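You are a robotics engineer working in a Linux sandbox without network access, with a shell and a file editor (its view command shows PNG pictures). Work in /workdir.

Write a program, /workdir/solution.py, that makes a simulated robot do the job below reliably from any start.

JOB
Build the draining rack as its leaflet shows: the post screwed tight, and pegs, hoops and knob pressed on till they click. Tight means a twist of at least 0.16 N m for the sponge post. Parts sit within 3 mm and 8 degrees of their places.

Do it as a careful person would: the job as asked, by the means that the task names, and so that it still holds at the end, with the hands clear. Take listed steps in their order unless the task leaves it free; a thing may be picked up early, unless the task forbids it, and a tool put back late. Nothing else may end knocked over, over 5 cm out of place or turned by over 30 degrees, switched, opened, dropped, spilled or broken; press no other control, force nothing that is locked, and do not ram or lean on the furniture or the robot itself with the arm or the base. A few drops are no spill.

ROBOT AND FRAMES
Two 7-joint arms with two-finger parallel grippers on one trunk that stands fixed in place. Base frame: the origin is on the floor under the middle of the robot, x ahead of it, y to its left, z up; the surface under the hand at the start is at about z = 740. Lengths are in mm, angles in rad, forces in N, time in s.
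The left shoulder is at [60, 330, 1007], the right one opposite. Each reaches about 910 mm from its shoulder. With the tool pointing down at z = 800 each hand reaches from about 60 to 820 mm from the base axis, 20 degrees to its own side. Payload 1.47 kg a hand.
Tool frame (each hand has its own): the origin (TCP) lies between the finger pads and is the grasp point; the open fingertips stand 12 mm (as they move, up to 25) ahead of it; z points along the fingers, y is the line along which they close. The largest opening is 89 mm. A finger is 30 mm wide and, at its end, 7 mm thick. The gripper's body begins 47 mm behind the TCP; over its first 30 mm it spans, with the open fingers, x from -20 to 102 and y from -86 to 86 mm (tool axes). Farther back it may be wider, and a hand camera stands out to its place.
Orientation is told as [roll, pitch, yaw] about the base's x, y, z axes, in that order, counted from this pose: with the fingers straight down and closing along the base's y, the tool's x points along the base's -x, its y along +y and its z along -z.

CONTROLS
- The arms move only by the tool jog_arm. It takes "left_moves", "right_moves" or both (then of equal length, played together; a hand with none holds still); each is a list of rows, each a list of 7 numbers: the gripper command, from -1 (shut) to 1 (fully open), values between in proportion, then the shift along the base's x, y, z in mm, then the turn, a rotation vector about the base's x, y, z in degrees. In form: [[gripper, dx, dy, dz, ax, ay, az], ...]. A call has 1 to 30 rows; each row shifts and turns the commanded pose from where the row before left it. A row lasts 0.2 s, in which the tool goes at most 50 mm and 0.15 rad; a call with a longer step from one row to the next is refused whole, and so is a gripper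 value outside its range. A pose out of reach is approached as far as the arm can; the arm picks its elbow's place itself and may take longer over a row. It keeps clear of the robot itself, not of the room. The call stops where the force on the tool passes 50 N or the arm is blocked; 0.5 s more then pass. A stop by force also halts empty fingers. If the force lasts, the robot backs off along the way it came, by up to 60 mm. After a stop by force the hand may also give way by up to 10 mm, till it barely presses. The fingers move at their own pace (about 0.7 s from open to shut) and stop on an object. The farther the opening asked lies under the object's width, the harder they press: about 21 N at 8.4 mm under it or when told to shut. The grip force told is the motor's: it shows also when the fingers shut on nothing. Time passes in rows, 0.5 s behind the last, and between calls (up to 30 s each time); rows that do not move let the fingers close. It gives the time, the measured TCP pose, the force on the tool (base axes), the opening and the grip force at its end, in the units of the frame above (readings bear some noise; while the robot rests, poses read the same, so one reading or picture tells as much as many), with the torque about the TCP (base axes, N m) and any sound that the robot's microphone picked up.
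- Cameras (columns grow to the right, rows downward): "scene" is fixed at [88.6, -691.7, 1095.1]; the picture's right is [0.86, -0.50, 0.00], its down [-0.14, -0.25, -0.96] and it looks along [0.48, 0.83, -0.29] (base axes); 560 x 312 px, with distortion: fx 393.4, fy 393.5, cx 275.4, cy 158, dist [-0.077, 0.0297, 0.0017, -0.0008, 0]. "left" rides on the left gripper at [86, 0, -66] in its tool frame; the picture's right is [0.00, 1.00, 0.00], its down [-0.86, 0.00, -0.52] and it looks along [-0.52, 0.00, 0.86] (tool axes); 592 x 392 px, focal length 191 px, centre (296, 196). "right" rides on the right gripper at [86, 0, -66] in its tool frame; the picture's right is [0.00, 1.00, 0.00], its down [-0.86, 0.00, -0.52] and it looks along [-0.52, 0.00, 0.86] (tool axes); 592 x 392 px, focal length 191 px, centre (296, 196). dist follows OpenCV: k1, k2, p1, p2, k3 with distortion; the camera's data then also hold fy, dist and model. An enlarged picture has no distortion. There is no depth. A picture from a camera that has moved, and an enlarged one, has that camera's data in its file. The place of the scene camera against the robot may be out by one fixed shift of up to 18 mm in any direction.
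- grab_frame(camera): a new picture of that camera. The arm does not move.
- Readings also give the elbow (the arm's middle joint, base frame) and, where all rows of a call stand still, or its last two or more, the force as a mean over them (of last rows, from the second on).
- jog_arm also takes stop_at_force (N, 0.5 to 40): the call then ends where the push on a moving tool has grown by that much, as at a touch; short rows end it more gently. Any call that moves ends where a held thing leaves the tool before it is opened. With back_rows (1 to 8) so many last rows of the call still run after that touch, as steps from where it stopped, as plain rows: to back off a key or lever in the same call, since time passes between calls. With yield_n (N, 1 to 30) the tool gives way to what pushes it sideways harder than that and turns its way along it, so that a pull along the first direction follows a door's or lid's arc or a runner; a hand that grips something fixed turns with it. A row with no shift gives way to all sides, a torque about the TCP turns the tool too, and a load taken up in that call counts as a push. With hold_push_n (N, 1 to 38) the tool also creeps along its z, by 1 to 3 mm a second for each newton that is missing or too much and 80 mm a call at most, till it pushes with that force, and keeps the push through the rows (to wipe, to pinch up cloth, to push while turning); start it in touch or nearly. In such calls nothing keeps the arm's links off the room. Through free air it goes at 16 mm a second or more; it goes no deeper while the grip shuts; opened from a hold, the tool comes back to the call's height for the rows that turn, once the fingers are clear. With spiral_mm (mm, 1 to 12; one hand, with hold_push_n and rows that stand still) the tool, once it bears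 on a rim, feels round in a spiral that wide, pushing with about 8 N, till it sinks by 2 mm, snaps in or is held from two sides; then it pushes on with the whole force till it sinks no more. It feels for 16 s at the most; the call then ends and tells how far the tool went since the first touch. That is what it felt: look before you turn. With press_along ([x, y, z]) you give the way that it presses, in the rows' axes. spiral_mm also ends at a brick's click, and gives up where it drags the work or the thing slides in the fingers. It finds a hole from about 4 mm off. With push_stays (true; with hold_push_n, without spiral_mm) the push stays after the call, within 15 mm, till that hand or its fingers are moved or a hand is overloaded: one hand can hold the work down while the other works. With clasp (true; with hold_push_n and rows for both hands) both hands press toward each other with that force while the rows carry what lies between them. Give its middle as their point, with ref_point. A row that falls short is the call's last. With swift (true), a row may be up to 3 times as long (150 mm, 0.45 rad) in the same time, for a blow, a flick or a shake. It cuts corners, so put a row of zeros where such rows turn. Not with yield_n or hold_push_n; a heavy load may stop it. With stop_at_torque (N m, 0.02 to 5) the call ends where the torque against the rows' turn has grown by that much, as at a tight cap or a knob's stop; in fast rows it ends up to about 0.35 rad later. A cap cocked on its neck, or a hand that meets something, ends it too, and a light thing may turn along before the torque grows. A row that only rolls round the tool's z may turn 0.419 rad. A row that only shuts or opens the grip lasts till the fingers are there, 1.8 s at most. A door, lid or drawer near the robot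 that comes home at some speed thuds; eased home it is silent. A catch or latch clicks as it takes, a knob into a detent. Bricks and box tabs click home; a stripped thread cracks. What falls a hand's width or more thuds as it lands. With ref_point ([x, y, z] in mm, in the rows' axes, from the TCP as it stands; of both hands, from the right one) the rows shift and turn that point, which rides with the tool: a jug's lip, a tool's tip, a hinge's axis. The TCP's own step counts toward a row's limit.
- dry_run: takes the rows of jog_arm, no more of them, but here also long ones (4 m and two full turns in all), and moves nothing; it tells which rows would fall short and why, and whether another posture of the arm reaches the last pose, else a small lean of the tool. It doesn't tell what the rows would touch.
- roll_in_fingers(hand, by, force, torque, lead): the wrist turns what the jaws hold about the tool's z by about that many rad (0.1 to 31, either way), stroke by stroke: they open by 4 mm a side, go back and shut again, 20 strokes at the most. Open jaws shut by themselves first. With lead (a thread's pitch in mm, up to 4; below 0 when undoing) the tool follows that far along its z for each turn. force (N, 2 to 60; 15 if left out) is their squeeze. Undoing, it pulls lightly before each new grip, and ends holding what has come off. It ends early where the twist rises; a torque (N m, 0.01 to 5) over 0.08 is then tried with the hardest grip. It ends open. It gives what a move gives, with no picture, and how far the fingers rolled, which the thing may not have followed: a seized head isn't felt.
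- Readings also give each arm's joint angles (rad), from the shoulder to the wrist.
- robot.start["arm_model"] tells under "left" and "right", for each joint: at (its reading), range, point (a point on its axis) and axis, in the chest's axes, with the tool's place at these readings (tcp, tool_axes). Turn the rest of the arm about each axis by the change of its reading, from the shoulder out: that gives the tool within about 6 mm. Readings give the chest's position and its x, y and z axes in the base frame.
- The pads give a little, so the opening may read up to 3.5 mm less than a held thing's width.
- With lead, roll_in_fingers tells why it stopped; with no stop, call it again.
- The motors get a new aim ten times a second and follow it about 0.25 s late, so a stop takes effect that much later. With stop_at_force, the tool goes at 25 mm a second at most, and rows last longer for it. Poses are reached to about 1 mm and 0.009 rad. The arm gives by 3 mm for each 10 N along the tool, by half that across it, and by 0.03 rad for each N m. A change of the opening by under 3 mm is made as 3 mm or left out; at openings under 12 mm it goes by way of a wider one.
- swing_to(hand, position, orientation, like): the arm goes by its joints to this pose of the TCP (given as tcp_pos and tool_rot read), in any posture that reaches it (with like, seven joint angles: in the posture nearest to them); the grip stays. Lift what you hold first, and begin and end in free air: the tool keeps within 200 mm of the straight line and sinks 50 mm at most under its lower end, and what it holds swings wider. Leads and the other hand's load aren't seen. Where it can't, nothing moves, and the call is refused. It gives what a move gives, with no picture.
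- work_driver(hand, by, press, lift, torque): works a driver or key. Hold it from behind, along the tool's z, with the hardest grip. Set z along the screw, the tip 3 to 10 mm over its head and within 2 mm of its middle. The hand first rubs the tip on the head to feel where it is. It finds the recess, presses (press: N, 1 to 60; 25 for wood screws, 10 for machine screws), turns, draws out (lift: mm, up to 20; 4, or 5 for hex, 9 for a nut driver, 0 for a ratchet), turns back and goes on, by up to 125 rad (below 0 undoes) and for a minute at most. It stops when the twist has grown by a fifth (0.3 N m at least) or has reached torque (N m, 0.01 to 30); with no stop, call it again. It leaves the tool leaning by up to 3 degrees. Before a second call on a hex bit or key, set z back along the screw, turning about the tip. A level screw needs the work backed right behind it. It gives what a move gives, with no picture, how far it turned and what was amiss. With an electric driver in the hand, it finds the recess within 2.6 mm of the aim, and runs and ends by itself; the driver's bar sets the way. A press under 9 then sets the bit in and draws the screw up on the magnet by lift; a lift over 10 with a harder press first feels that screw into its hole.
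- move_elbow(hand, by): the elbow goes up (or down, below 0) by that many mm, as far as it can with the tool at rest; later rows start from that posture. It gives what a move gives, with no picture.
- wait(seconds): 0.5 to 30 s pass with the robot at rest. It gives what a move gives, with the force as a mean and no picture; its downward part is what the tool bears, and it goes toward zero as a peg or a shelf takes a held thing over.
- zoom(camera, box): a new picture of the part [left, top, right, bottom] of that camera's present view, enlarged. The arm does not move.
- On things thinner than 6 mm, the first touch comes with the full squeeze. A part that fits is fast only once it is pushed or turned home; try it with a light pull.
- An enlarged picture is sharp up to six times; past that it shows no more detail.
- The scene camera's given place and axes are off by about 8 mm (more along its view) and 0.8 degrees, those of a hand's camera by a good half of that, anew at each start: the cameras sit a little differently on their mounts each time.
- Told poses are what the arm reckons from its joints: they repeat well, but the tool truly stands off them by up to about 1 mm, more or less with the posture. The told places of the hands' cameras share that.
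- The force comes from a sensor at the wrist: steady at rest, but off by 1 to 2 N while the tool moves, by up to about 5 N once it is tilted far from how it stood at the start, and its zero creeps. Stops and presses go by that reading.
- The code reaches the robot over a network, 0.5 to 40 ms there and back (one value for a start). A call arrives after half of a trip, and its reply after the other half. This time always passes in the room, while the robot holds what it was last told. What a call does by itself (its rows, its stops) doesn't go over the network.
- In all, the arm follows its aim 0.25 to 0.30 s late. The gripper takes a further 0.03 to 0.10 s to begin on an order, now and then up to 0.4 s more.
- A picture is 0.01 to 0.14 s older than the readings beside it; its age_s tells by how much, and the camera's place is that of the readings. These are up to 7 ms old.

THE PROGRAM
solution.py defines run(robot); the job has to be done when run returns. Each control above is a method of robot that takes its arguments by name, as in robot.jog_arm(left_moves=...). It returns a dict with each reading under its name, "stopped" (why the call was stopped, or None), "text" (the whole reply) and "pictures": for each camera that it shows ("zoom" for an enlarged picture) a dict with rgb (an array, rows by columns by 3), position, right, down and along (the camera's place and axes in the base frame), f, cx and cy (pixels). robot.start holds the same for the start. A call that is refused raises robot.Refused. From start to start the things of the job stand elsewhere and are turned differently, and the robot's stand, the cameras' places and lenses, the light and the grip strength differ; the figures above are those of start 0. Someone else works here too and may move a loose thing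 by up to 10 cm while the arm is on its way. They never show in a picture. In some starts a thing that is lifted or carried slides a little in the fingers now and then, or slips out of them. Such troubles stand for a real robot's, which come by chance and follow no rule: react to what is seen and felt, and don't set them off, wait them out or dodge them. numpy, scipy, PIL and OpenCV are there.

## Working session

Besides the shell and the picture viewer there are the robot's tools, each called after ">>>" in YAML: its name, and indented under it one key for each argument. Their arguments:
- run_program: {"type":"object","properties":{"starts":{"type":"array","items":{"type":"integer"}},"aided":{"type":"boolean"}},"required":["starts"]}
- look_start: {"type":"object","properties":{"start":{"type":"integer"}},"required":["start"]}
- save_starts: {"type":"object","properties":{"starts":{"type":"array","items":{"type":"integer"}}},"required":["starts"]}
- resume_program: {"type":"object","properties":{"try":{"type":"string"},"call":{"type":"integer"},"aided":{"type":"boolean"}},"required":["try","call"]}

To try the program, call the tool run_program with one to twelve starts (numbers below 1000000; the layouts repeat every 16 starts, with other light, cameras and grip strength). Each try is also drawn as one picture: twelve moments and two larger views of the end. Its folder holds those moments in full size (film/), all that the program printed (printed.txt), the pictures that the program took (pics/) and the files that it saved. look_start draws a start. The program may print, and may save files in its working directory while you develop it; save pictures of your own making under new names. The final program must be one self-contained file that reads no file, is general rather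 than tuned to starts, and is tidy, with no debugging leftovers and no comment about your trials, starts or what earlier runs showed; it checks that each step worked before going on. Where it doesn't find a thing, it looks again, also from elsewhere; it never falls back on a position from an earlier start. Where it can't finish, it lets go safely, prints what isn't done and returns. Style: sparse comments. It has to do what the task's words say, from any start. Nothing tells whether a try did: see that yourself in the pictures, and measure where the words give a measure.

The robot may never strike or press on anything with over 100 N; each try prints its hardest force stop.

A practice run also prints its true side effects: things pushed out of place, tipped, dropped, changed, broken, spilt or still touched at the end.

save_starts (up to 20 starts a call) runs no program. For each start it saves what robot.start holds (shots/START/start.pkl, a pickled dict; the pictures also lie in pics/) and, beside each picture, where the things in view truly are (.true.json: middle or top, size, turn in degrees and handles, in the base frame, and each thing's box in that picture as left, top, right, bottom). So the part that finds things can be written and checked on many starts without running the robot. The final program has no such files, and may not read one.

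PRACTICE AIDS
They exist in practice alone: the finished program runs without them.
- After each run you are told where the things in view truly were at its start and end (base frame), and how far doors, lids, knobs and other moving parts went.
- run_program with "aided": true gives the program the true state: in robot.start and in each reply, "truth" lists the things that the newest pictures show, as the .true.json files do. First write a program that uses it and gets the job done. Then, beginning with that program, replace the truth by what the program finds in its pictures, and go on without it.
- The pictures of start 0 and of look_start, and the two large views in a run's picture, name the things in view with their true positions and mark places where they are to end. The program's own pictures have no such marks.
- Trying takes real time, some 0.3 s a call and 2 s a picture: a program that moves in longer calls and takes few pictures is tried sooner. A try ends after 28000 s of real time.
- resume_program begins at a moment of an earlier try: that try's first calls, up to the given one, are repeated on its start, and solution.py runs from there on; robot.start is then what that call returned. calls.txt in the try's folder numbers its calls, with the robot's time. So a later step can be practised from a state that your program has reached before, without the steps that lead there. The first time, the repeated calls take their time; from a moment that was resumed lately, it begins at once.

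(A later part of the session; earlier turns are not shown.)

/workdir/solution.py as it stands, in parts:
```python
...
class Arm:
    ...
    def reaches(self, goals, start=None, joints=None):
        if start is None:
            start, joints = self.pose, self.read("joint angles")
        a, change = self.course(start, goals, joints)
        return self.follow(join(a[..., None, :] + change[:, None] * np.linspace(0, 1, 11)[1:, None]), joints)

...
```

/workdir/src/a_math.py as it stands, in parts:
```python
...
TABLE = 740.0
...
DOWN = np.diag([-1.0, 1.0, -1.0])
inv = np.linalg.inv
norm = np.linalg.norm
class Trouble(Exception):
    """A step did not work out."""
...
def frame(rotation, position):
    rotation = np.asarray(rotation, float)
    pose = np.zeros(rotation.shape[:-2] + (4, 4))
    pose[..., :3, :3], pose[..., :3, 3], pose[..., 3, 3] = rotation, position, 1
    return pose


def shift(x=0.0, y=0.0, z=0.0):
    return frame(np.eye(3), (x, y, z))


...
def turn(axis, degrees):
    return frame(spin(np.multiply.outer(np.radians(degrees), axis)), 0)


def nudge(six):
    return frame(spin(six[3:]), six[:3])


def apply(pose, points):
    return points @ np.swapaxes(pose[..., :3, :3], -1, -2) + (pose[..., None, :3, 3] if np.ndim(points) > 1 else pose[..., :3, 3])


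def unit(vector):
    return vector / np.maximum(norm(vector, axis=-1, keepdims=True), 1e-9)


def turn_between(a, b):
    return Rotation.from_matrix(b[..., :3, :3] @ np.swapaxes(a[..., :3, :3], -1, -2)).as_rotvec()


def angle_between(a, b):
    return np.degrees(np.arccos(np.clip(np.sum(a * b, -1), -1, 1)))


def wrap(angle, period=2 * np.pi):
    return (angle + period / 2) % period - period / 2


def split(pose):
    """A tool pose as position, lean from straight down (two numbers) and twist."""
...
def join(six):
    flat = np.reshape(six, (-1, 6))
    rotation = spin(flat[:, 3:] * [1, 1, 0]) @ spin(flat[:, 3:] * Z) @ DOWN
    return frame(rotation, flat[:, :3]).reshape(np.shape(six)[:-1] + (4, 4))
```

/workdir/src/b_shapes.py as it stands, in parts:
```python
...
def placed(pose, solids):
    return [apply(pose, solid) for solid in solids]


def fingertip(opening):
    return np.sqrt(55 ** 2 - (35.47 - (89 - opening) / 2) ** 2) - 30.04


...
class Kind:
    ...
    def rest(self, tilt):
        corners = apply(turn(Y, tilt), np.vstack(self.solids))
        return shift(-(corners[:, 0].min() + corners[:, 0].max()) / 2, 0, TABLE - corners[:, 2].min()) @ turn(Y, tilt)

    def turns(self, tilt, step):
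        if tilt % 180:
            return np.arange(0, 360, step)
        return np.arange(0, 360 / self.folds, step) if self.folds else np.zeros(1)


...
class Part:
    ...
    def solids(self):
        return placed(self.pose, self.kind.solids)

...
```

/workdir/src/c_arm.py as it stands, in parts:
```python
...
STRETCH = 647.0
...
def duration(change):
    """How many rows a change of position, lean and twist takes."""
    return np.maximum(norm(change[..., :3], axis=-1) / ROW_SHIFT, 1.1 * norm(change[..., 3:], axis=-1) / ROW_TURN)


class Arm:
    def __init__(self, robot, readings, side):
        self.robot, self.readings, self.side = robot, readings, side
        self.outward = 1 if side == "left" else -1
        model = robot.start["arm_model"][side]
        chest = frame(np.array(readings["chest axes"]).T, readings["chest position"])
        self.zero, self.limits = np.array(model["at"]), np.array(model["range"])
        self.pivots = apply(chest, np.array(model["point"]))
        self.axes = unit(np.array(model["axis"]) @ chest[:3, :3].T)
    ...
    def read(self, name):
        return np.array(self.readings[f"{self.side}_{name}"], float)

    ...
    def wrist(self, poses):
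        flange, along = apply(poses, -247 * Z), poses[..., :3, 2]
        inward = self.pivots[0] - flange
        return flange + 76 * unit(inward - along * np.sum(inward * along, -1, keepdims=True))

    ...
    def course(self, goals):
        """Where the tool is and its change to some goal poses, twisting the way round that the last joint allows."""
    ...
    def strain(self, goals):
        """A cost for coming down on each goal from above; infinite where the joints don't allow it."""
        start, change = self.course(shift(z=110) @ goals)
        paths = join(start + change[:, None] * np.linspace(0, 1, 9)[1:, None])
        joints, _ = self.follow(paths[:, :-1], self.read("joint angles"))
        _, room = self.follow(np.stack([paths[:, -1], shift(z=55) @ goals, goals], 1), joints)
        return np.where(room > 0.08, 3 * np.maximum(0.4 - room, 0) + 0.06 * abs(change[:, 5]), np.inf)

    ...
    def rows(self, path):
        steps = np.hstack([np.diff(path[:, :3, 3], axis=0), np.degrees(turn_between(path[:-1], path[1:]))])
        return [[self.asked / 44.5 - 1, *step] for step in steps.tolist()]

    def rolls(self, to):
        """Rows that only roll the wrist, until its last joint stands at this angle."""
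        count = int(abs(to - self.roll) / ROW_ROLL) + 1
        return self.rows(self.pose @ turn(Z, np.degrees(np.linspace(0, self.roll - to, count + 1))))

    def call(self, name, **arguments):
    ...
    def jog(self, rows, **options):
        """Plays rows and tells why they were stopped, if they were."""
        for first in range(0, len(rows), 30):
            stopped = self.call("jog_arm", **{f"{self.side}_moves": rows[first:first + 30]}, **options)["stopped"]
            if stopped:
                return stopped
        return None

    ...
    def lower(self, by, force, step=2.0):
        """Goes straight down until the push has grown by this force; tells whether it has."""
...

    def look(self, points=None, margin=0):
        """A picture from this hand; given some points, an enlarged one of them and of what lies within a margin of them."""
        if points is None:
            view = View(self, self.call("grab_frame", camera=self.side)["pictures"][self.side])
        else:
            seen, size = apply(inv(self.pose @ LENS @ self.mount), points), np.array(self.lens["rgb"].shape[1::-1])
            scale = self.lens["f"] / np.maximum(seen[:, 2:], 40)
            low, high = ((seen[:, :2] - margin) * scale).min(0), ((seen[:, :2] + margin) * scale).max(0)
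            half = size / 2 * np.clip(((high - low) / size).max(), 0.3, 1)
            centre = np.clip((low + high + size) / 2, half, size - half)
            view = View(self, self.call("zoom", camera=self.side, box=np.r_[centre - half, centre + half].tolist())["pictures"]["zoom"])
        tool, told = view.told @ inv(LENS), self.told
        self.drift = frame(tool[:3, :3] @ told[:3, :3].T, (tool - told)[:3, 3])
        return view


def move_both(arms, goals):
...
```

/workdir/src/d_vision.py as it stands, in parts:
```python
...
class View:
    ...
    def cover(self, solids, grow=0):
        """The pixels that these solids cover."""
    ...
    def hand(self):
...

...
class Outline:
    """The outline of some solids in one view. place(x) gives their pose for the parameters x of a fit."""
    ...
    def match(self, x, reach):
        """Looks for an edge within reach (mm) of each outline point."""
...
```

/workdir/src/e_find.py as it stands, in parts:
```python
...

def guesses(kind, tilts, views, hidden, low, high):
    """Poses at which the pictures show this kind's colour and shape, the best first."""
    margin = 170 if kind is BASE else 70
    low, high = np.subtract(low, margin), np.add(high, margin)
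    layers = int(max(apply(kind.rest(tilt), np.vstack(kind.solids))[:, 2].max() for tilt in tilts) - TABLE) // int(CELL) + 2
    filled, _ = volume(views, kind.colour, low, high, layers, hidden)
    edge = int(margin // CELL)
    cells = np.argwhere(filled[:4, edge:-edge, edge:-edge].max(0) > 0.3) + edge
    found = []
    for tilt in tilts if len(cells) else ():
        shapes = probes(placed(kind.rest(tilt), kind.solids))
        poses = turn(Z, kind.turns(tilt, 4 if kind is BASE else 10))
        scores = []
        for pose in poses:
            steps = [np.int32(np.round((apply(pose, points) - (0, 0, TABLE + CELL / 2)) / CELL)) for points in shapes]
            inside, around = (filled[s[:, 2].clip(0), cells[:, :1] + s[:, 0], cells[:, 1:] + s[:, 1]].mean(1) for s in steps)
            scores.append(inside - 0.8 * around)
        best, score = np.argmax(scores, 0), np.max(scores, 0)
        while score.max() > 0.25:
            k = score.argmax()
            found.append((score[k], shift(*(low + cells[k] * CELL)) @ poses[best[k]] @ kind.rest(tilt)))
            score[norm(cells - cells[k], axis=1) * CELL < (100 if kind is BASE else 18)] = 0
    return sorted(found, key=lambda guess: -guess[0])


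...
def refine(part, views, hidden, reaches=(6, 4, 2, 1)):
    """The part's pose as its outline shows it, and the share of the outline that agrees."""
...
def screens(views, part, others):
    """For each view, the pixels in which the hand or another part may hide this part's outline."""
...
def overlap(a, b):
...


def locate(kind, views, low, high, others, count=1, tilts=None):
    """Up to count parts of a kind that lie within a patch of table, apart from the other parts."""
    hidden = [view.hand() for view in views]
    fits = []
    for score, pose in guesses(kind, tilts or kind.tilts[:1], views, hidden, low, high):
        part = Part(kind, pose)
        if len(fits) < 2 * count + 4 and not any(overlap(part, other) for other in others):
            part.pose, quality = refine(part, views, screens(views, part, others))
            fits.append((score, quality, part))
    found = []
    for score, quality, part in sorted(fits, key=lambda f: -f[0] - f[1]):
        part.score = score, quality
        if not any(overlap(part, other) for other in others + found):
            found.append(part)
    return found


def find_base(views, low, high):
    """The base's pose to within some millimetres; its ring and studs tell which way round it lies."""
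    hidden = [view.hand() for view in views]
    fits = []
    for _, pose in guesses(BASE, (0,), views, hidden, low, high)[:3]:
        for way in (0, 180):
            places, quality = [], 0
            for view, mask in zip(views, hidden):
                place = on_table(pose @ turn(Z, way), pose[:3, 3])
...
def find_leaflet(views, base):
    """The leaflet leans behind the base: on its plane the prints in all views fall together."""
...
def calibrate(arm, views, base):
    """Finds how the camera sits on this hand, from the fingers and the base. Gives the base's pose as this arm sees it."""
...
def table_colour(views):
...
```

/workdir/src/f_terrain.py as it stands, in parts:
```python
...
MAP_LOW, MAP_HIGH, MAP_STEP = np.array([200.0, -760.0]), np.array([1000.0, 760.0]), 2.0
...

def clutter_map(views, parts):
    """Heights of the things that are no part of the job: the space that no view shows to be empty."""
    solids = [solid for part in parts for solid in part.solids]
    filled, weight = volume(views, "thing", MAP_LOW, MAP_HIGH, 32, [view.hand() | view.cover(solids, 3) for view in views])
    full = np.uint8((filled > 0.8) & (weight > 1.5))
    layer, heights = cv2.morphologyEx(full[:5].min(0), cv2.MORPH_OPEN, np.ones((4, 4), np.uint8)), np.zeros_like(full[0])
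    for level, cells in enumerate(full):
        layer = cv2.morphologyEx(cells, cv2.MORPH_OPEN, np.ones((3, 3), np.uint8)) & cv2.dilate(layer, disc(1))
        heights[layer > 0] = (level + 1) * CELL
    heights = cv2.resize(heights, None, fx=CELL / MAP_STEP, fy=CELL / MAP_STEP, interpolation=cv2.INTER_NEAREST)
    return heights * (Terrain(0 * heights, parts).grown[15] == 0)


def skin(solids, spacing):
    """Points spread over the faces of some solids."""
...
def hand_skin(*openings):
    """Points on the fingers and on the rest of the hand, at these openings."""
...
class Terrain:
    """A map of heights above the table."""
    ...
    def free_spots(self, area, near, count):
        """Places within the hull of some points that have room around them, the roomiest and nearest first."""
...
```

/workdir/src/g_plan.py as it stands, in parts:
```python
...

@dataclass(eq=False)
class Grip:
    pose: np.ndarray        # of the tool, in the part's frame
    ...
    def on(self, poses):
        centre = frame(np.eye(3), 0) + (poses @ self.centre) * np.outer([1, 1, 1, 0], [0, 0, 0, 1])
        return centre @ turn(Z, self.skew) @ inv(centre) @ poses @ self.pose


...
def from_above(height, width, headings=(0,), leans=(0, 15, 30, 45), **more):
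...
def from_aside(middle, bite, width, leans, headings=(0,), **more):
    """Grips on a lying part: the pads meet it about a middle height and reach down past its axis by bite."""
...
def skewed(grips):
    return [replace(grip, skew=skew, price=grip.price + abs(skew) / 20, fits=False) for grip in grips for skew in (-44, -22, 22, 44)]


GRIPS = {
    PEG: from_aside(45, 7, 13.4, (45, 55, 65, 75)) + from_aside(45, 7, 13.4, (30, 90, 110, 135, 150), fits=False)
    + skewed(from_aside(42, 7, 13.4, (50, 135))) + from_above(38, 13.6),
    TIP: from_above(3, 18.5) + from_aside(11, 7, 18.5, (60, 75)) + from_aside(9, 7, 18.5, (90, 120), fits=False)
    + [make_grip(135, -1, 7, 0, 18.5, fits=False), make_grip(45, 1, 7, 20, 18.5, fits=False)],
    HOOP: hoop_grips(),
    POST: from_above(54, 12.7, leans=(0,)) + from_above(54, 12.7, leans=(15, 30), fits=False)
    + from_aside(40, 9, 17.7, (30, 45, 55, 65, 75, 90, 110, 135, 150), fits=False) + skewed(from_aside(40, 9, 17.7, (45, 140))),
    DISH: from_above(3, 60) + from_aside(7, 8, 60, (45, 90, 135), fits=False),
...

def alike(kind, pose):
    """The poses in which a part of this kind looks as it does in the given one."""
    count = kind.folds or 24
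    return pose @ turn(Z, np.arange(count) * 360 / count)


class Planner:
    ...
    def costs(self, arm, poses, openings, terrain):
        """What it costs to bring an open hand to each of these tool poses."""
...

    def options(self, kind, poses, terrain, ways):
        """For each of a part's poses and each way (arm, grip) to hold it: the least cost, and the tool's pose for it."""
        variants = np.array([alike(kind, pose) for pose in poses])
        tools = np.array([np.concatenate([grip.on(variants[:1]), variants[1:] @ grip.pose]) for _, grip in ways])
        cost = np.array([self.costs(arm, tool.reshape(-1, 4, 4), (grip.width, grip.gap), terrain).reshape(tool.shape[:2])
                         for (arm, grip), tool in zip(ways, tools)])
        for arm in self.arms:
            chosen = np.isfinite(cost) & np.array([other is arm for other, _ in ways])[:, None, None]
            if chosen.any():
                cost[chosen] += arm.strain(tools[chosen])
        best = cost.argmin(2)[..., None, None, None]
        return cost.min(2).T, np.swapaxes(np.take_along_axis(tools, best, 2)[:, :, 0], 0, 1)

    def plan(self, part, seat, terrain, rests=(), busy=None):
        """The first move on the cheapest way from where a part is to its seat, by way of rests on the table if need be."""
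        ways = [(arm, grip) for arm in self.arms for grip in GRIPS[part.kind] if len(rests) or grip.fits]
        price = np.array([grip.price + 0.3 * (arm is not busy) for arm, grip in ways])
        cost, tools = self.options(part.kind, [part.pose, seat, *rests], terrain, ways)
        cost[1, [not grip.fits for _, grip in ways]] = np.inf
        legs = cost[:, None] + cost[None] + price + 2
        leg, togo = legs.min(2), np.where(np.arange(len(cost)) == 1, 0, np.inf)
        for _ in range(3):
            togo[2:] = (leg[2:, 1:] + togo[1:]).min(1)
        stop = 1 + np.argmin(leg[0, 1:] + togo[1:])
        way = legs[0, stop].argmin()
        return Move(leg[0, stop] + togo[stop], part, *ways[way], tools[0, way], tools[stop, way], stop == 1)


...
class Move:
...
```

```bash
cd /workdir; python3 - <<'E'
s=open('src/g_plan.py').read()
s=s.replace("for skew in (-44, -22, 22, 44)]","for skew in (-45, -22, 22, 45)]")
s=s.replace("skewed(from_aside(42, 7, 13.4, (50, 135)))","skewed(from_aside(42, 7, 13.4, (55, 70, 120, 135)))")
s=s.replace("skewed(from_aside(40, 9, 17.7, (45, 140)))","skewed(from_aside(40, 9, 17.7, (45, 65, 120, 140)))")
a=s.index("    def plan(self"); b=s.index("@dataclass(eq=False)\nclass Move")
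s=s[:a]+'''    def plan(self, part, terrain, busy, seat=None, rests=()):
        """The first move on the cheapest way to a part's seat, by way of rests on the table if need be; without a seat, to a rest."""
        ways = [(arm, grip) for arm in self.arms for grip in GRIPS[part.kind] if len(rests) or grip.fits]
        cost, tools = self.options(part.kind, [part.pose, *rests] + [seat] * (seat is not None), terrain, ways)
        togo = np.zeros(len(cost) - 1)
        if seat is not None:
            cost[-1, [not grip.fits for _, grip in ways]] = togo[:-1] = np.inf
        legs = cost[:, None] + cost[None, 1:] + [2 + grip.price + 0.3 * (arm is not busy) for arm, grip in ways]
        leg = legs.min(2)
        for _ in range(3):
            togo = np.minimum(togo, (leg[1:] + togo).min(1))
        stop = np.argmin(leg[0] + togo)
        way = legs[0, stop].argmin()
        return Move(leg[0, stop] + togo[stop], part, *ways[way], tools[0, way], tools[stop + 1, way], stop == len(rests))


'''+s[b:]
open('src/g_plan.py','w').write(s)

s=open('src/e_find.py').read()
s=s.replace('''    for score, quality, part in sorted(fits, key=lambda f: -f[0] - f[1]):
        part.score = score, quality
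        if not any(overlap(part, other) for other in others + found):
            found.append(part)
    return found
''','''    for score, quality, part in sorted(fits, key=lambda f: -f[0] - f[1]):
        if score + quality > least and not any(overlap(part, other) for other in others + found):
            found.append(part)
    return found[:count]


def true_turn(part, view, hidden):
    """The part's pose, turned to where its marks lie on edges."""
    def contrast(pose):
        outline = Outline(view, part.kind.marks, None, lambda x: pose, hidden)
        outline.match(None, 0.5)
        return np.sum(np.sqrt(np.maximum(outline.strength, 0))) / (len(outline.strength) + 10)

    return max(part.pose @ turn(Z, wrap(part.kind.turns(0, 2), 360 / part.kind.folds)), key=contrast)
''')
s=s.replace("others, count=1, tilts=None):","others, count, tilts, least):").replace("guesses(kind, tilts or kind.tilts[:1], views","guesses(kind, tilts, views")
open('src/e_find.py','w').write(s)
E
cat > src/h_job.py <<'E'
# ---------------------------------------------------------------- the job

SURVEY = [(480, 15, 110, -470), (650, 25, 110, -470), (650, 25, 320, -300), (650, 25, 520, -110), (480, 15, 520, -110), (480, 15, 320, -300)]
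TWIST = 0.25                # N m; the post is tight from 0.16 on


def overhead(x, y, lean=0.0, z=1000.0):
    return join(np.array([x, y, z, 0, -np.radians(lean), np.pi]))


@lru_cache(None)
def part_skin(kind):
    return skin(kind.solids, 7)


class Job:
    def __init__(self, robot):
        readings = dict(robot.start)
        self.arms = [Arm(robot, readings, side) for side in ("left", "right")]
        self.planner = Planner(self.arms)
        self.base, self.leaflet, self.clutter, self.area = None, None, None, None
        self.loose, self.fitted, self.decoys = [], [], []
        self.busy = None        # the arm at work
        self.move = None        # the move that it is making
        self.hold = None        # the pose, in its tool's frame, of the part that it holds

    # ------------------------------------------------------------ knowing where things are

    def rack(self):
        return [Part(seat.kind, self.base @ seat.pose) for seat in self.fitted]

    def things(self, *but):
        return [Part(BASE, self.base), self.leaflet, *self.rack(), *(part for part in self.loose if part not in but)]

    def terrain(self, *but):
        return Terrain(self.clutter, self.things(*but))

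    def survey(self, z=1000.0):
        self.park()
        views = []
        for x, lean, *sides in SURVEY:
            move_both(self.arms, [overhead(x, y, lean, z) for y in sides])
            views += [arm.look() for arm in self.arms]
        move_both(self.arms, [overhead(330, 450 * arm.outward) for arm in self.arms])
        return views

    def get_bearings(self):
        for z in (1000, 970, 1030):
            views = self.survey(z)
            for arm in self.arms:
                arm.white = table_colour([view for view in views if view.arm is arm])
            quality, base = find_base(views, (400, -400), (880, 400))
            if quality > 0.25:
                break
        else:
            raise Trouble("the base is not to be seen")
        seen = [calibrate(arm, [view for view in views if view.arm is arm], base) for arm in self.arms]
        self.base = frame(seen[0][:3, :3], (*np.mean(seen, 0)[:2, 3], TABLE))
        for arm, pose in zip(self.arms, seen):
            arm.stand = shift(*(self.base - pose)[:3, 3])
        self.leaflet = Part(LEAFLET, find_leaflet(views, self.base))
        self.bounds = self.base[:2, 3] - (310, 390), self.base[:2, 3] + (290, 530)
        self.take_stock(views, 1)
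        self.area = np.array([self.base[:2, 3]] + [part.middle[:2] for part in self.loose])
        self.clutter = clutter_map(views, self.things(), self.area[:, 0].min() - 20)

    def take_stock(self, views, tilts):
        self.loose = []
        for kind, count in KIT.items():
            count -= sum(seat.kind is kind for seat in self.fitted)
            if count:
                self.loose += locate(kind, views, *self.bounds, self.things()[tilts > 1:] + self.decoys, count, kind.tilts[:tilts], 0.7)

    def views_over(self, arm, spot):
        """Three pictures of a place from well above it."""
        views = []
        for x, y in ((-20, -70), (-20, 70), (-120, 0)):
            self.travel(arm, overhead(min(spot[0] + x, 690), spot[1] + y, 25, 950))
            views.append(arm.look())
        return views

    def search(self, arm, part):
        """Looks for a part that isn't where it was: round about first, then all over the table."""
        self.loose.remove(part)
        spot = part.middle[:2]
        views = self.views_over(arm, spot)
        low, high = np.maximum(spot - 190, self.bounds[0]), np.minimum(spot + 190, self.bounds[1])
        self.loose += locate(part.kind, views, low, high, self.things()[1:] + self.decoys, 1, part.kind.tilts, 0.9)

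    def sight_part(self, arm, part):
        """Corrects a loose part's pose by a close look."""
        view = arm.look(np.vstack(part.solids), 25)
        hidden = screens([view], part, self.things(part))
        pose, quality = refine(part, [view], hidden)
        if quality < 0.35:
            return False
        part.pose = pose
        if part.kind.marks and pose[2, 2] > 0.9:
            part.pose = true_turn(part, view, hidden[0])
            part.pose = refine(part, [view], hidden, (2, 1))[0]
        return True

    def sight_load(self, view):
        """Corrects the pose of the part in the hand."""
        kind, centre = self.move.part.kind, self.move.grip.centre

        def place(x):
            return self.hold @ centre @ nudge(x) @ inv(centre)

        outline = Outline(view, kind.solids, kind.colour, lambda x: view.tool @ place(x), error=0.08)
        x, quality = fit([outline], (2.5, 0.4, 1.2, 0.08 if kind is HOOP else 0.008, 0.05, 0.008), (5, 3, 2, 1))
        if quality > 0.3:
            self.hold = place(x)

    def sight_rack(self, view, reaches=(4, 2, 1)):
        """Corrects the base's pose by its studs, its ring and the parts on it."""
        def place(x):
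            return self.base @ nudge([*x[:3], 0, 0, x[3]])

        load = [] if self.hold is None else [Part(self.move.part.kind, view.tool @ self.hold)]
        rack = self.rack()
        near = load + rack + [part for part in self.loose if norm(part.middle - self.base[:3, 3]) < 300]
        hidden = view.hand() | view.cover([solid for part in near for solid in part.solids], 1 + view.f / 150)
        outlines = [Outline(view, solids, "white", place, hidden, 0.08) for solids in (STUD_TOPS, RING_TOP)]
        for part, seat in zip(rack, self.fitted):
            hidden = screens([view], part, [other for other in near if other is not part])[0]
            outlines.append(Outline(view, placed(seat.pose, seat.kind.solids), seat.kind.colour, place, hidden, 0.2))
        x, quality = fit(outlines, (reaches[0], reaches[0], 0.7, 0.005 * reaches[0]), reaches)
        if quality > 0.35:
            self.base = place(x)
        return quality > 0.35

    def find_rack(self, arm):
        """Finds the base again after it has been moved."""
        views = self.views_over(arm, self.base[:2, 3])
        _, pose = find_base(views, self.base[:2, 3] - 130, self.base[:2, 3] + 130)
        if pose is not None:
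            self.base = max(alike(BASE, pose), key=lambda pose: pose[:3, 0] @ self.base[:3, 0])
        if not any([self.sight_rack(view, (8, 5, 3, 2)) for view in views]):
            raise Trouble("the base is not to be seen")

    # ------------------------------------------------------------ getting about

    def travel(self, arm, goal):
        """Goes up, over whatever is in the way, and down to where the hand is still clear above a tool pose."""
        if self.busy is not arm:
            self.park()
        self.busy = arm
        terrain = self.terrain()
        points = np.vstack(hand_skin(round(arm.opening), round(arm.asked if self.hold is None else arm.opening)))
        if self.hold is not None:
            points = np.vstack([points, apply(self.hold, part_skin(self.move.part.kind))])
        start, change = arm.course(goal)
        way = start + change * np.linspace(0, 1, 4 * int(duration(change)) + 5)[:, None]
        poses = join(way)
        depth = np.maximum(terrain.depth(apply(poses, points), 22), terrain.depth(arm.wrist(poses)[:, None], "wrist") + 45)
        top = way[:, 2] + np.maximum(depth + 15, 0)
        way[:, 2] = np.minimum(np.maximum.accumulate(top), np.maximum.accumulate(top[::-1])[::-1])
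        reach = arm.wrist(join(way)) - arm.pivots[0]
        way[:, :2] -= 1.1 * unit(reach[:, :2]) * np.maximum(norm(reach, axis=1, keepdims=True) - STRETCH + 4, 0)
        stopped = arm.jog(arm.rows(paced([start, way[0]], 1.5)) + arm.rows(paced(way)))
        self.check_load(arm)
        if stopped or norm(arm.pose[:3, 3] - way[-1, :3]) > 12:
            self.planner.failed.append((arm, goal))
            raise Trouble(f"the {arm.side} hand did not get through ({stopped})")

    def park(self):
        if self.busy:
            self.travel(self.busy, self.busy.pose)
            self.busy.asked = 89.0
            self.travel(self.busy, overhead(330, 450 * self.busy.outward))
        self.busy = None

    def check_load(self, arm):
        if self.hold is not None and arm.opening < min(0.5 * self.move.grip.width, 8):
            raise Trouble(f"the {self.move.part.kind.name} has slipped out of the fingers")

    # ------------------------------------------------------------ handling parts

    def rests(self, part, terrain, tilts):
        spots = terrain.free_spots(self.area, self.base[:2, 3] - (170, 0), 3)
        return [shift(*spot) @ turn(Z, yaw) @ part.kind.rest(tilt) for spot in spots for tilt in tilts for yaw in part.kind.turns(tilt, 45)]

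    def plan(self, part, seat, detour, *without):
        terrain = self.terrain(part, *without)
        return self.planner.plan(part, terrain, self.busy, self.base @ seat.pose, self.rests(part, terrain, part.kind.tilts) if detour else ())

    def choose(self, seat):
        """The best next move for filling a seat; if every part for it is hemmed in, a neighbour goes out of the way."""
        parts = [part for part in self.loose if part.kind is seat.kind]
        if not parts:
            self.take_stock(self.survey(np.random.uniform(960, 1020)), 3)
            parts = [part for part in self.loose if part.kind is seat.kind]
        for detour, most in ((False, 6), (True, 30)):
            move = min((self.plan(part, seat, detour) for part in parts), key=lambda move: move.cost, default=None)
            if move and move.cost < most:
                return move
        for part in parts:
            neighbours = sorted((other for other in self.loose if other is not part), key=lambda other: norm(other.middle - part.middle))
            for count, other in enumerate(neighbours[:5], 1):
                if np.isfinite(self.plan(part, seat, True, *neighbours[:count]).cost):
                    rests = self.rests(other, self.terrain(), other.kind.tilts[:1])
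                    move = self.planner.plan(other, self.terrain(other), self.busy, None, rests)
                    if np.isfinite(move.cost):
                        return move
        raise Trouble(f"no {seat.kind.name} is within reach")

    def pick(self, move):
        """Takes the part, unless a close look shows that the move has to be planned anew."""
        arm, part, grip, expected = move.arm, move.part, move.grip, move.part.pose
        if self.busy is not arm:
            self.park()
        arm.asked = grip.gap
        self.travel(arm, shift(z=40) @ move.pick @ shift(z=-50))
        if not self.sight_part(arm, part):
            self.search(arm, part)
            return False
        tool = part.pose @ inv(expected) @ move.pick
        if norm((tool - move.pick)[:3, 3]) > 6 or norm(turn_between(tool, move.pick)) > 0.12:
            return False
        self.travel(arm, tool)
        self.planner.failed.append((arm, tool))
        if arm.move(tool, 5, stop_at_force=7):
            raise Trouble(f"the fingers met something on the way to the {part.kind.name}")
        miss = (inv(arm.pose) @ tool)[:3, 3] * (1, 0, 1)
        arm.grip(0)
        if not -3 < arm.opening - grip.width < 3 + 0.3 * abs(grip.skew):
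            arm.grip(grip.gap)
            raise Trouble(f"the fingers did not shut on the {part.kind.name}")
        self.planner.failed.pop()
        self.loose.remove(part)
        self.move, self.hold = move, shift(*miss) @ inv(grip.pose)
        return True

    def release(self, arm):
        arm.grip(max(self.move.grip.gap, arm.opening + 10))
        self.hold = None

    def put_down(self, arm, place):
        part, goal = self.move.part, place @ inv(self.move.grip.pose)
        self.travel(arm, goal @ inv(self.hold))
        self.sight_load(arm.look(apply(arm.pose @ self.hold, part_skin(part.kind)), 15))
        arm.move(shift(z=10) @ goal @ inv(self.hold), stop_at_force=7)
        arm.lower(16, 3)
        self.check_load(arm)
        self.release(arm)
        self.loose.append(Part(part.kind, goal))
        self.travel(arm, arm.pose)

    def insert(self, arm, seat):
        """Brings the held part to its seat and pushes it down till it sits."""
        def aim(above=0.0):
            return shift(z=above) @ self.base @ seat.pose @ heading @ inv(self.hold)

        def height():
            self.check_load(arm)
            return (arm.pose - aim())[2, 3]

        heading = inv(self.base @ seat.pose) @ self.move.place @ inv(self.move.grip.pose)
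        hover = seat.entry + 10
        self.travel(arm, aim(hover))
        if seat.kind is POST:
            before = arm.pose
            arm.jog(arm.rolls(2.6))
            heading = heading @ turn(Z, np.degrees(turn_between(before, arm.pose)[2]))
        arm.heard = ""
        for _ in range(4):
            arm.move(aim(hover), stop_at_force=7)
            self.check_load(arm)
            points = np.vstack([apply(pose, part_skin(seat.kind)) for pose in (arm.pose @ self.hold, self.base @ seat.pose)])
            view = arm.look(points, 55)
            self.sight_load(view)
            if not self.sight_rack(view):
                self.find_rack(arm)
                self.travel(arm, aim(hover))
                continue
            for above in (hover - 3, hover - 6):
                arm.move(aim(above))
            arm.lower(seat.entry + 7, 5)
            sits = 8.5 if seat.kind is POST else 5.5
            if height() > sits:
                arm.jog(arm.rows(np.array([arm.pose] * 11)), hold_push_n=8, spiral_mm=4, press_along=[0, 0, -1])
            if height() <= sits:
                return
            arm.move(shift(z=hover - height()) @ arm.pose)
        raise Trouble(f"the {seat.kind.name} does not go onto its seat")

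    def click(self, arm):
        for force in (20, 32):
            if not arm.heard:
                arm.lower(4 + 0.35 * force, force)

    def press(self, arm, seat):
        """Presses a part home with the shut fingertips."""
        top = self.base @ seat.pose @ shift(z=np.vstack(seat.kind.solids)[:, 2].max())
        arm, tool = self.planner.best(alike(PEG, top)[:, None] @ FINGERTIPS, (0,), self.terrain(), shift(z=12))
        arm.heard, arm.asked = "", 0.0
        self.travel(arm, tool)
        arm.move(shift(z=8) @ tool, stop_at_force=7)
        arm.lower(25, 36)
        self.travel(arm, arm.pose)
        return bool(arm.heard)

    def sits(self, arm, seat):
        """Whether a look from above shows the part in its seat."""
        self.travel(arm, shift(z=25) @ arm.pose @ shift(z=-30))
        part = Part(seat.kind, self.base @ seat.pose)
        view = arm.look(np.vstack(part.solids), 55)
        self.sight_rack(view)
        others = [other for other in self.things() if norm(other.middle - part.middle) > 3]
        outline = Outline(view, seat.kind.solids, seat.kind.colour, lambda x: shift(*x) @ self.base @ seat.pose, screens([view], part, others)[0])
        x, quality = fit([outline], (1, 1, 2), (3, 2, 1))
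        return quality > 0.3 and norm(x) < 2.5

    # ------------------------------------------------------------ the post

    def draw_near(self, seat):
        """Hooks the ring and draws the base in until an upright hand can get over the post's stud."""
        for _ in range(3):
            offsets = [(arm.pivots[0] - (self.base @ seat.pose)[:3, 3]) * (1, 1, 0) for arm in self.arms]
            offset = min(offsets, key=norm)
            if norm(offset) < 690:
                return
            ring = self.base @ shift(*RING, FLOOR + 3)
            arm, tool = self.planner.best(alike(PEG, ring)[:, None] @ FINGERTIPS[:1], (0,), self.terrain(), shift(z=10))
            if self.busy is not arm:
                self.park()
            arm.asked = 0.0
            self.travel(arm, shift(z=60) @ tool)
            if self.sight_rack(arm.look(apply(ring, RING_TOP[0]), 80)):
                tool = self.base @ shift(*RING, FLOOR + 3) @ inv(ring) @ tool
                arm.move(tool, stop_at_force=5)
                arm.move(shift(*unit(offset) * (norm(offset) - 682 + 16)) @ arm.pose, 12, stop_at_force=18)
                arm.move(shift(*unit(offset) * -5) @ arm.pose)
            self.find_rack(arm)

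    def screw(self, arm):
        """Runs the post down its thread by rolling the wrist, with a fresh grip for each stroke."""
        for stroke in range(8):
            before = arm.twist(arm.pose[:3, 3])
            arm.jog(arm.rolls(-2.7), hold_push_n=5)
            self.check_load(arm)
            if stroke > 1 and arm.twist(arm.pose[:3, 3]) - before > 0.06:
                return
            arm.grip(30)
            arm.jog(arm.rolls(2.7))
            arm.grip(0)

    def tighten(self, seat):
        """Turns the post by its knurled foot until the wrist feels the twist."""
        shaft = Part(replace(POST, solids=POST.solids[2:]), self.base @ seat.pose)
        terrain = Terrain(self.clutter, [thing for thing in self.things() if thing.kind is not POST] + [shaft])
        for _ in range(8):
            tools = alike(POST, shaft.pose)[:, None] @ np.array([grip.pose for grip in FOOT_GRIPS])
            middle = shaft.pose[:3, 3]
            arm, tool = self.planner.best(tools, (30, 44), terrain, np.eye(4), about(middle, -20), about(middle, -40))
            arm.asked = 44.0
            self.travel(arm, shift(z=20) @ tool @ shift(z=-30))
            self.sight_rack(arm.look(np.vstack(shaft.solids), 55))
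            tool = self.base @ seat.pose @ inv(shaft.pose) @ tool
            shaft.pose = self.base @ seat.pose
            self.travel(arm, tool)
            if arm.move(tool, stop_at_force=7):
                self.planner.failed.append((arm, tool))
                continue
            idle, most = arm.twist(middle), 0
            arm.grip(0)
            for _ in range(14):
                arm.move(about(shaft.pose[:3, 3], -3) @ arm.pose, 2)
                most = max(most, arm.twist(middle) - idle)
                if most > TWIST:
                    break
            arm.grip(44)
            self.travel(arm, arm.pose)
            if most > 0.8 * TWIST:
                return
        raise Trouble("the post does not get tight")

    # ------------------------------------------------------------ one step, and all of them

    def recover(self):
        """Gets the hand empty and clear after a trouble."""
        arm = self.busy
        if self.hold is not None and arm.opening < min(0.5 * self.move.grip.width, 8):
            lost = Part(self.move.part.kind, arm.pose @ self.hold)
            self.hold = None
            self.loose.append(lost)
            arm.asked = 89.0
            self.search(arm, lost)
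        elif self.hold is not None:
            self.planner.failed.append((arm, self.move.place))
            self.put_down(arm, self.move.pick)
        elif arm:
            self.travel(arm, arm.pose)

    def fill(self, seat):
        """One try at a step; tells whether the part is in its seat now."""
        if seat.kind is POST:
            self.draw_near(seat)
        move = self.choose(seat)
        arm = move.arm
        if not self.pick(move):
            return False
        if not move.final:
            self.put_down(arm, move.place)
            return False
        self.insert(arm, seat)
        if seat.click:
            self.click(arm)
        if seat.kind is POST:
            self.screw(arm)
        clicked = bool(arm.heard)
        self.release(arm)
        self.fitted.append(seat)
        self.travel(arm, arm.pose)
        if seat.click and not clicked:
            clicked = self.press(arm, seat)
        if seat.kind is POST:
            self.tighten(seat)
        self.sits(self.busy, seat)
        return True

    def do(self, seat):
        for _ in range(16):
            try:
                if self.fill(seat):
                    return
            except Trouble as trouble:
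                print(f"{seat.kind.name}: {trouble}")
                self.recover()
        raise Trouble(f"the {seat.kind.name} could not be fitted")


def run(robot):
    job = Job(robot)
    try:
        job.get_bearings()
        for seat in STEPS:
            job.do(seat)
        job.park()
        print("The rack is built.")
    except Trouble as trouble:
        print(f"Stopped: {trouble}. Not done:", ", ".join(seat.kind.name for seat in STEPS if seat not in job.fitted))
E
python3 - <<'E'
def sub(path, old, new):
    s=open(path).read(); assert s.count(old)>=1,(path,old); open(path,'w').write(s.replace(old,new))
sub('src/c_arm.py','''class Arm:''','''def paced(way, slowness=1.0):
    """Poses along a way, one row apart."""
    way = np.array(way)
    clock = np.r_[0, np.cumsum(duration(np.diff(way, axis=0)) * slowness + 1e-6)]
    ticks = np.linspace(0, clock[-1], int(clock[-1] + 0.98) + 1)
    return join(np.stack([np.interp(ticks, clock, column) for column in way.T], 1))


class Arm:''')
sub('src/c_arm.py','''    def look(self''','''    def twist(self, point):
        """The torque (N m) that the hand feels about the upright line through a point."""
        self.call("wait", seconds=0.5)
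        return self.read("ft_torque")[2] + np.cross(self.pose[:3, 3] - point, self.read("contact_force"))[2] / 1000

    def look(self''')
sub('src/c_arm.py','''        steps = np.hstack(''','''        if len(path) < 2:
            return []
        steps = np.hstack(''')
sub('src/a_math.py','''def nudge(six)''','''def about(point, degrees):
    """A turn about the upright line through a point."""
    centre = frame(np.broadcast_to(np.eye(3), np.shape(point) + (3,)), point)
    return centre @ turn(Z, degrees) @ inv(centre)


def nudge(six)''')
sub('src/g_plan.py','''        centre = frame(np.eye(3), 0) + (poses @ self.centre) * np.outer([1, 1, 1, 0], [0, 0, 0, 1])
        return centre @ turn(Z, self.skew) @ inv(centre) @ poses @ self.pose
''','''        return about((poses @ self.centre)[..., :3, 3], self.skew) @ poses @ self.pose
''')
sub('src/g_plan.py','''

def alike(''','''FOOT_GRIPS = from_above(6.5, 30, leans=(32, 40))
FINGERTIPS = np.array([turn(Y, -lean) @ frame(DOWN, 0) @ shift(z=-fingertip(0)) for lean in (0, 15, -15)])


def alike(''')
sub('src/g_plan.py','''    def options(self''','''    def best(self, tools, openings, terrain, *stages):
        """The arm and the tool pose, out of some, for which all stages of a motion come cheapest."""
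        tools = tools.reshape(-1, 4, 4)
        cost = [sum(self.costs(arm, stage @ tools, openings, terrain) + arm.strain(stage @ tools) for stage in stages)
                + angle_between(tools[:, :3, 2], -Z) / 20 for arm in self.arms]
        if not np.isfinite(cost).any():
            raise Trouble("there is no room for the hand")
        side, index = np.unravel_index(np.argmin(cost), np.shape(cost))
        return self.arms[side], tools[index]

    def options(self''')
sub('src/f_terrain.py','def clutter_map(views, parts):','def clutter_map(views, parts, front):')
sub('src/f_terrain.py','''    return heights * (''','''    heights[:max(0, int((front - MAP_LOW[0]) / MAP_STEP))] = 0
    return heights * (''')
E
cat > dev/hooks.py <<'E'


# ---- dev hooks
import pickle as _pk, time as _time, traceback as _tb, sys as _sys
np.set_printoptions(precision=1, suppress=True, linewidth=200)
_log = open('log.txt', 'w'); _n = [0]; _J = [None]; _print = print; _pics = [0]
def L(*a):
    _print(f"[{_n[0]} {_J[0].arms[0].readings['t']:.0f}]", *a, file=_log, flush=True)
def print(*a):
    L('PRINT', *a); _print(f"[{_n[0]}]", *[str(x)[:170] for x in a])
def _wrap(cls, name, before=None, after=None):
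    f = getattr(cls, name)
    def g(self, *a, **k):
        if before: before(self, *a, **k)
        r = f(self, *a, **k)
        if after: after(self, r, *a, **k)
        return r
    setattr(cls, name, g)
def _state(j):
    return dict(base=j.base, leaflet=j.leaflet and j.leaflet.pose, loose=[(p.kind.name, p.pose) for p in j.loose], fitted=[STEPS.index(s) for s in j.fitted],
                hold=j.hold, area=j.area, bounds=getattr(j, 'bounds', None), busy=j.busy and j.busy.side,
                move=j.move and (j.move.part.kind.name, GRIPS[j.move.part.kind].index(j.move.grip)), call=_n[0],
                arms={a.side: dict(stand=a.stand, mount=a.mount, drift=a.drift, white=a.white, asked=a.asked) for a in j.arms},
                readings={k: v for k, v in j.arms[0].readings.items() if k not in ('pictures', 'text')})
def _called(arm, r, name, **k):
    _n[0] += 1
    if 'pictures' in r and name in ('zoom', 'grab_frame'):
        p = dict(list(r['pictures'].values())[0]); p['rgb'] = cv2.imencode('.png', p['rgb'])[1]
        f = _sys._getframe(); st = []
        while f: st.append(f.f_code.co_name); f = f.f_back
        with open('views.pkl', 'ab') as o: _pk.dump(dict(pic=p, side=arm.side, state=_state(_J[0]), stack=[s for s in st if s not in ('g', '_called', 'call', 'look')], truth=r.get('truth')), o)
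    else:
        s = arm.side; opts = {a: b for a, b in k.items() if not a.endswith('moves')}
        if opts or r.get('stopped') or r.get('heard'):
            L('   ', name, s[0], len(k.get(s + '_moves', ())), opts, arm.pose[:3, 3], 'F', arm.read('contact_force'), 'w', arm.opening, (r.get('stopped') or '')[:150].replace('the force on the tool changed by as much as was asked', 'TOUCH').split('; the commanded')[0], r.get('heard') or '')
_wrap(Arm, 'call', after=_called)
_wrap(Arm, 'twist', after=lambda a, r, p: L('    twist %.3f' % r, 'roll %.2f' % a.roll))
_wrap(Arm, 'grip', after=lambda a, r, w: L('    grip', w, a.opening, a.read('finger_force'), a.pose[:3, 3], a.read('contact_force')))
_wrap(Job, '__init__', after=lambda j, r, robot: _J.__setitem__(0, j))
def _move(j, m, seat):
    g = m.grip
    L('MOVE', m.part.kind.name, m.part.middle, m.arm.side, 'lean %.0f%s skew %d' % (angle_between(g.pose[:3, 2], -Z), '+' if g.pose[2, 0] > -.01 else '-', g.skew), 'cost %.1f' % m.cost, 'final' if m.final else m.place[:3, 3])
_wrap(Job, 'choose', after=_move)
def _step(j, seat):
    L('STEP', STEPS.index(seat), seat.kind.name)
    with open('states.pkl', 'ab') as o: _pk.dump(dict(_state(j), clutter=cv2.imencode('.png', j.clutter)[1], model={a.side: (a.zero, a.limits, a.pivots, a.axes, a.tool, a.lens['f']) for a in j.arms}), o)
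_wrap(Job, 'do', before=_step)
for _name in ('survey', 'search', 'find_rack', 'put_down', 'insert', 'click', 'press', 'screw', 'tighten', 'recover', 'draw_near'):
    _wrap(Job, _name, before=lambda j, *a, _name=_name, **k: L(' ' + _name))
_wrap(Job, 'take_stock', after=lambda j, r, *a: L('stock', [(p.kind.name.split()[-1], *p.middle[:2].round().astype(int).tolist()) for p in j.loose]))
_wrap(Job, 'sits', after=lambda j, r, arm, seat: r or print('NOT SITTING', seat.kind.name))
_fit = fit
def fit(outlines, spread, reaches=(4, 2, 1)):
    x, q = _fit(outlines, spread, reaches); f = _sys._getframe(1); who = f.f_code.co_name
    if who == 'refine': who = f.f_back.f_code.co_name
    if who.startswith(('sight', 'sits')): L('  ', who, 'q %.2f' % q, 'n', sum(len(o.points) for o in outlines), np.where(np.array(spread) < .3, np.degrees(x), x))
    return x, q
_run = run
def run(robot):
    t0 = _time.time()
    try: dev_run(robot) if 'dev_run' in globals() else _run(robot)
    except Exception: _print(_tb.format_exc()[-900:]); L(_tb.format_exc())
    _print('wall %.0f sim %.0f' % (_time.time() - t0, _J[0].arms[0].readings['t']))
E
cat > build.sh <<'E'
#!/bin/bash
# ./build.sh [dev files...]: joins the sources (and any dev files) into solution.py
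cd /workdir; python3 - "$@" <<'P'
import sys,glob
parts=[open(f).read().strip('\n') for f in sorted(glob.glob('src/[a-z]_*.py'))+sys.argv[1:]]
s='\n\n\n'.join(parts)+'\n'; compile(s,'solution.py','exec'); open('solution.py','w').write(s); print(s.count('\n'),'lines')
P
E
chmod +x build.sh; cat > dev/only.py <<'E'
def dev_run(robot):
    job = Job(robot); job.get_bearings()
    x, y = job.base[:2, 3]
    which = [0, 1, 4, 5, 8, 9] if abs(y - 5) < 12 else [12, 13, 14, 15] if abs(y + 22) < 12 else [16, 17, 8, 9] if abs(y + 115) < 12 else [12, 13, 14, 15]
    for i in which: job.do(STEPS[i])
    job.park()
E
./build.sh dev/hooks.py dev/only.py; python3 -m pyflakes solution.py 2>&1 | head
```

```text
1484 lines
python3.13: No module named pyflakes
```

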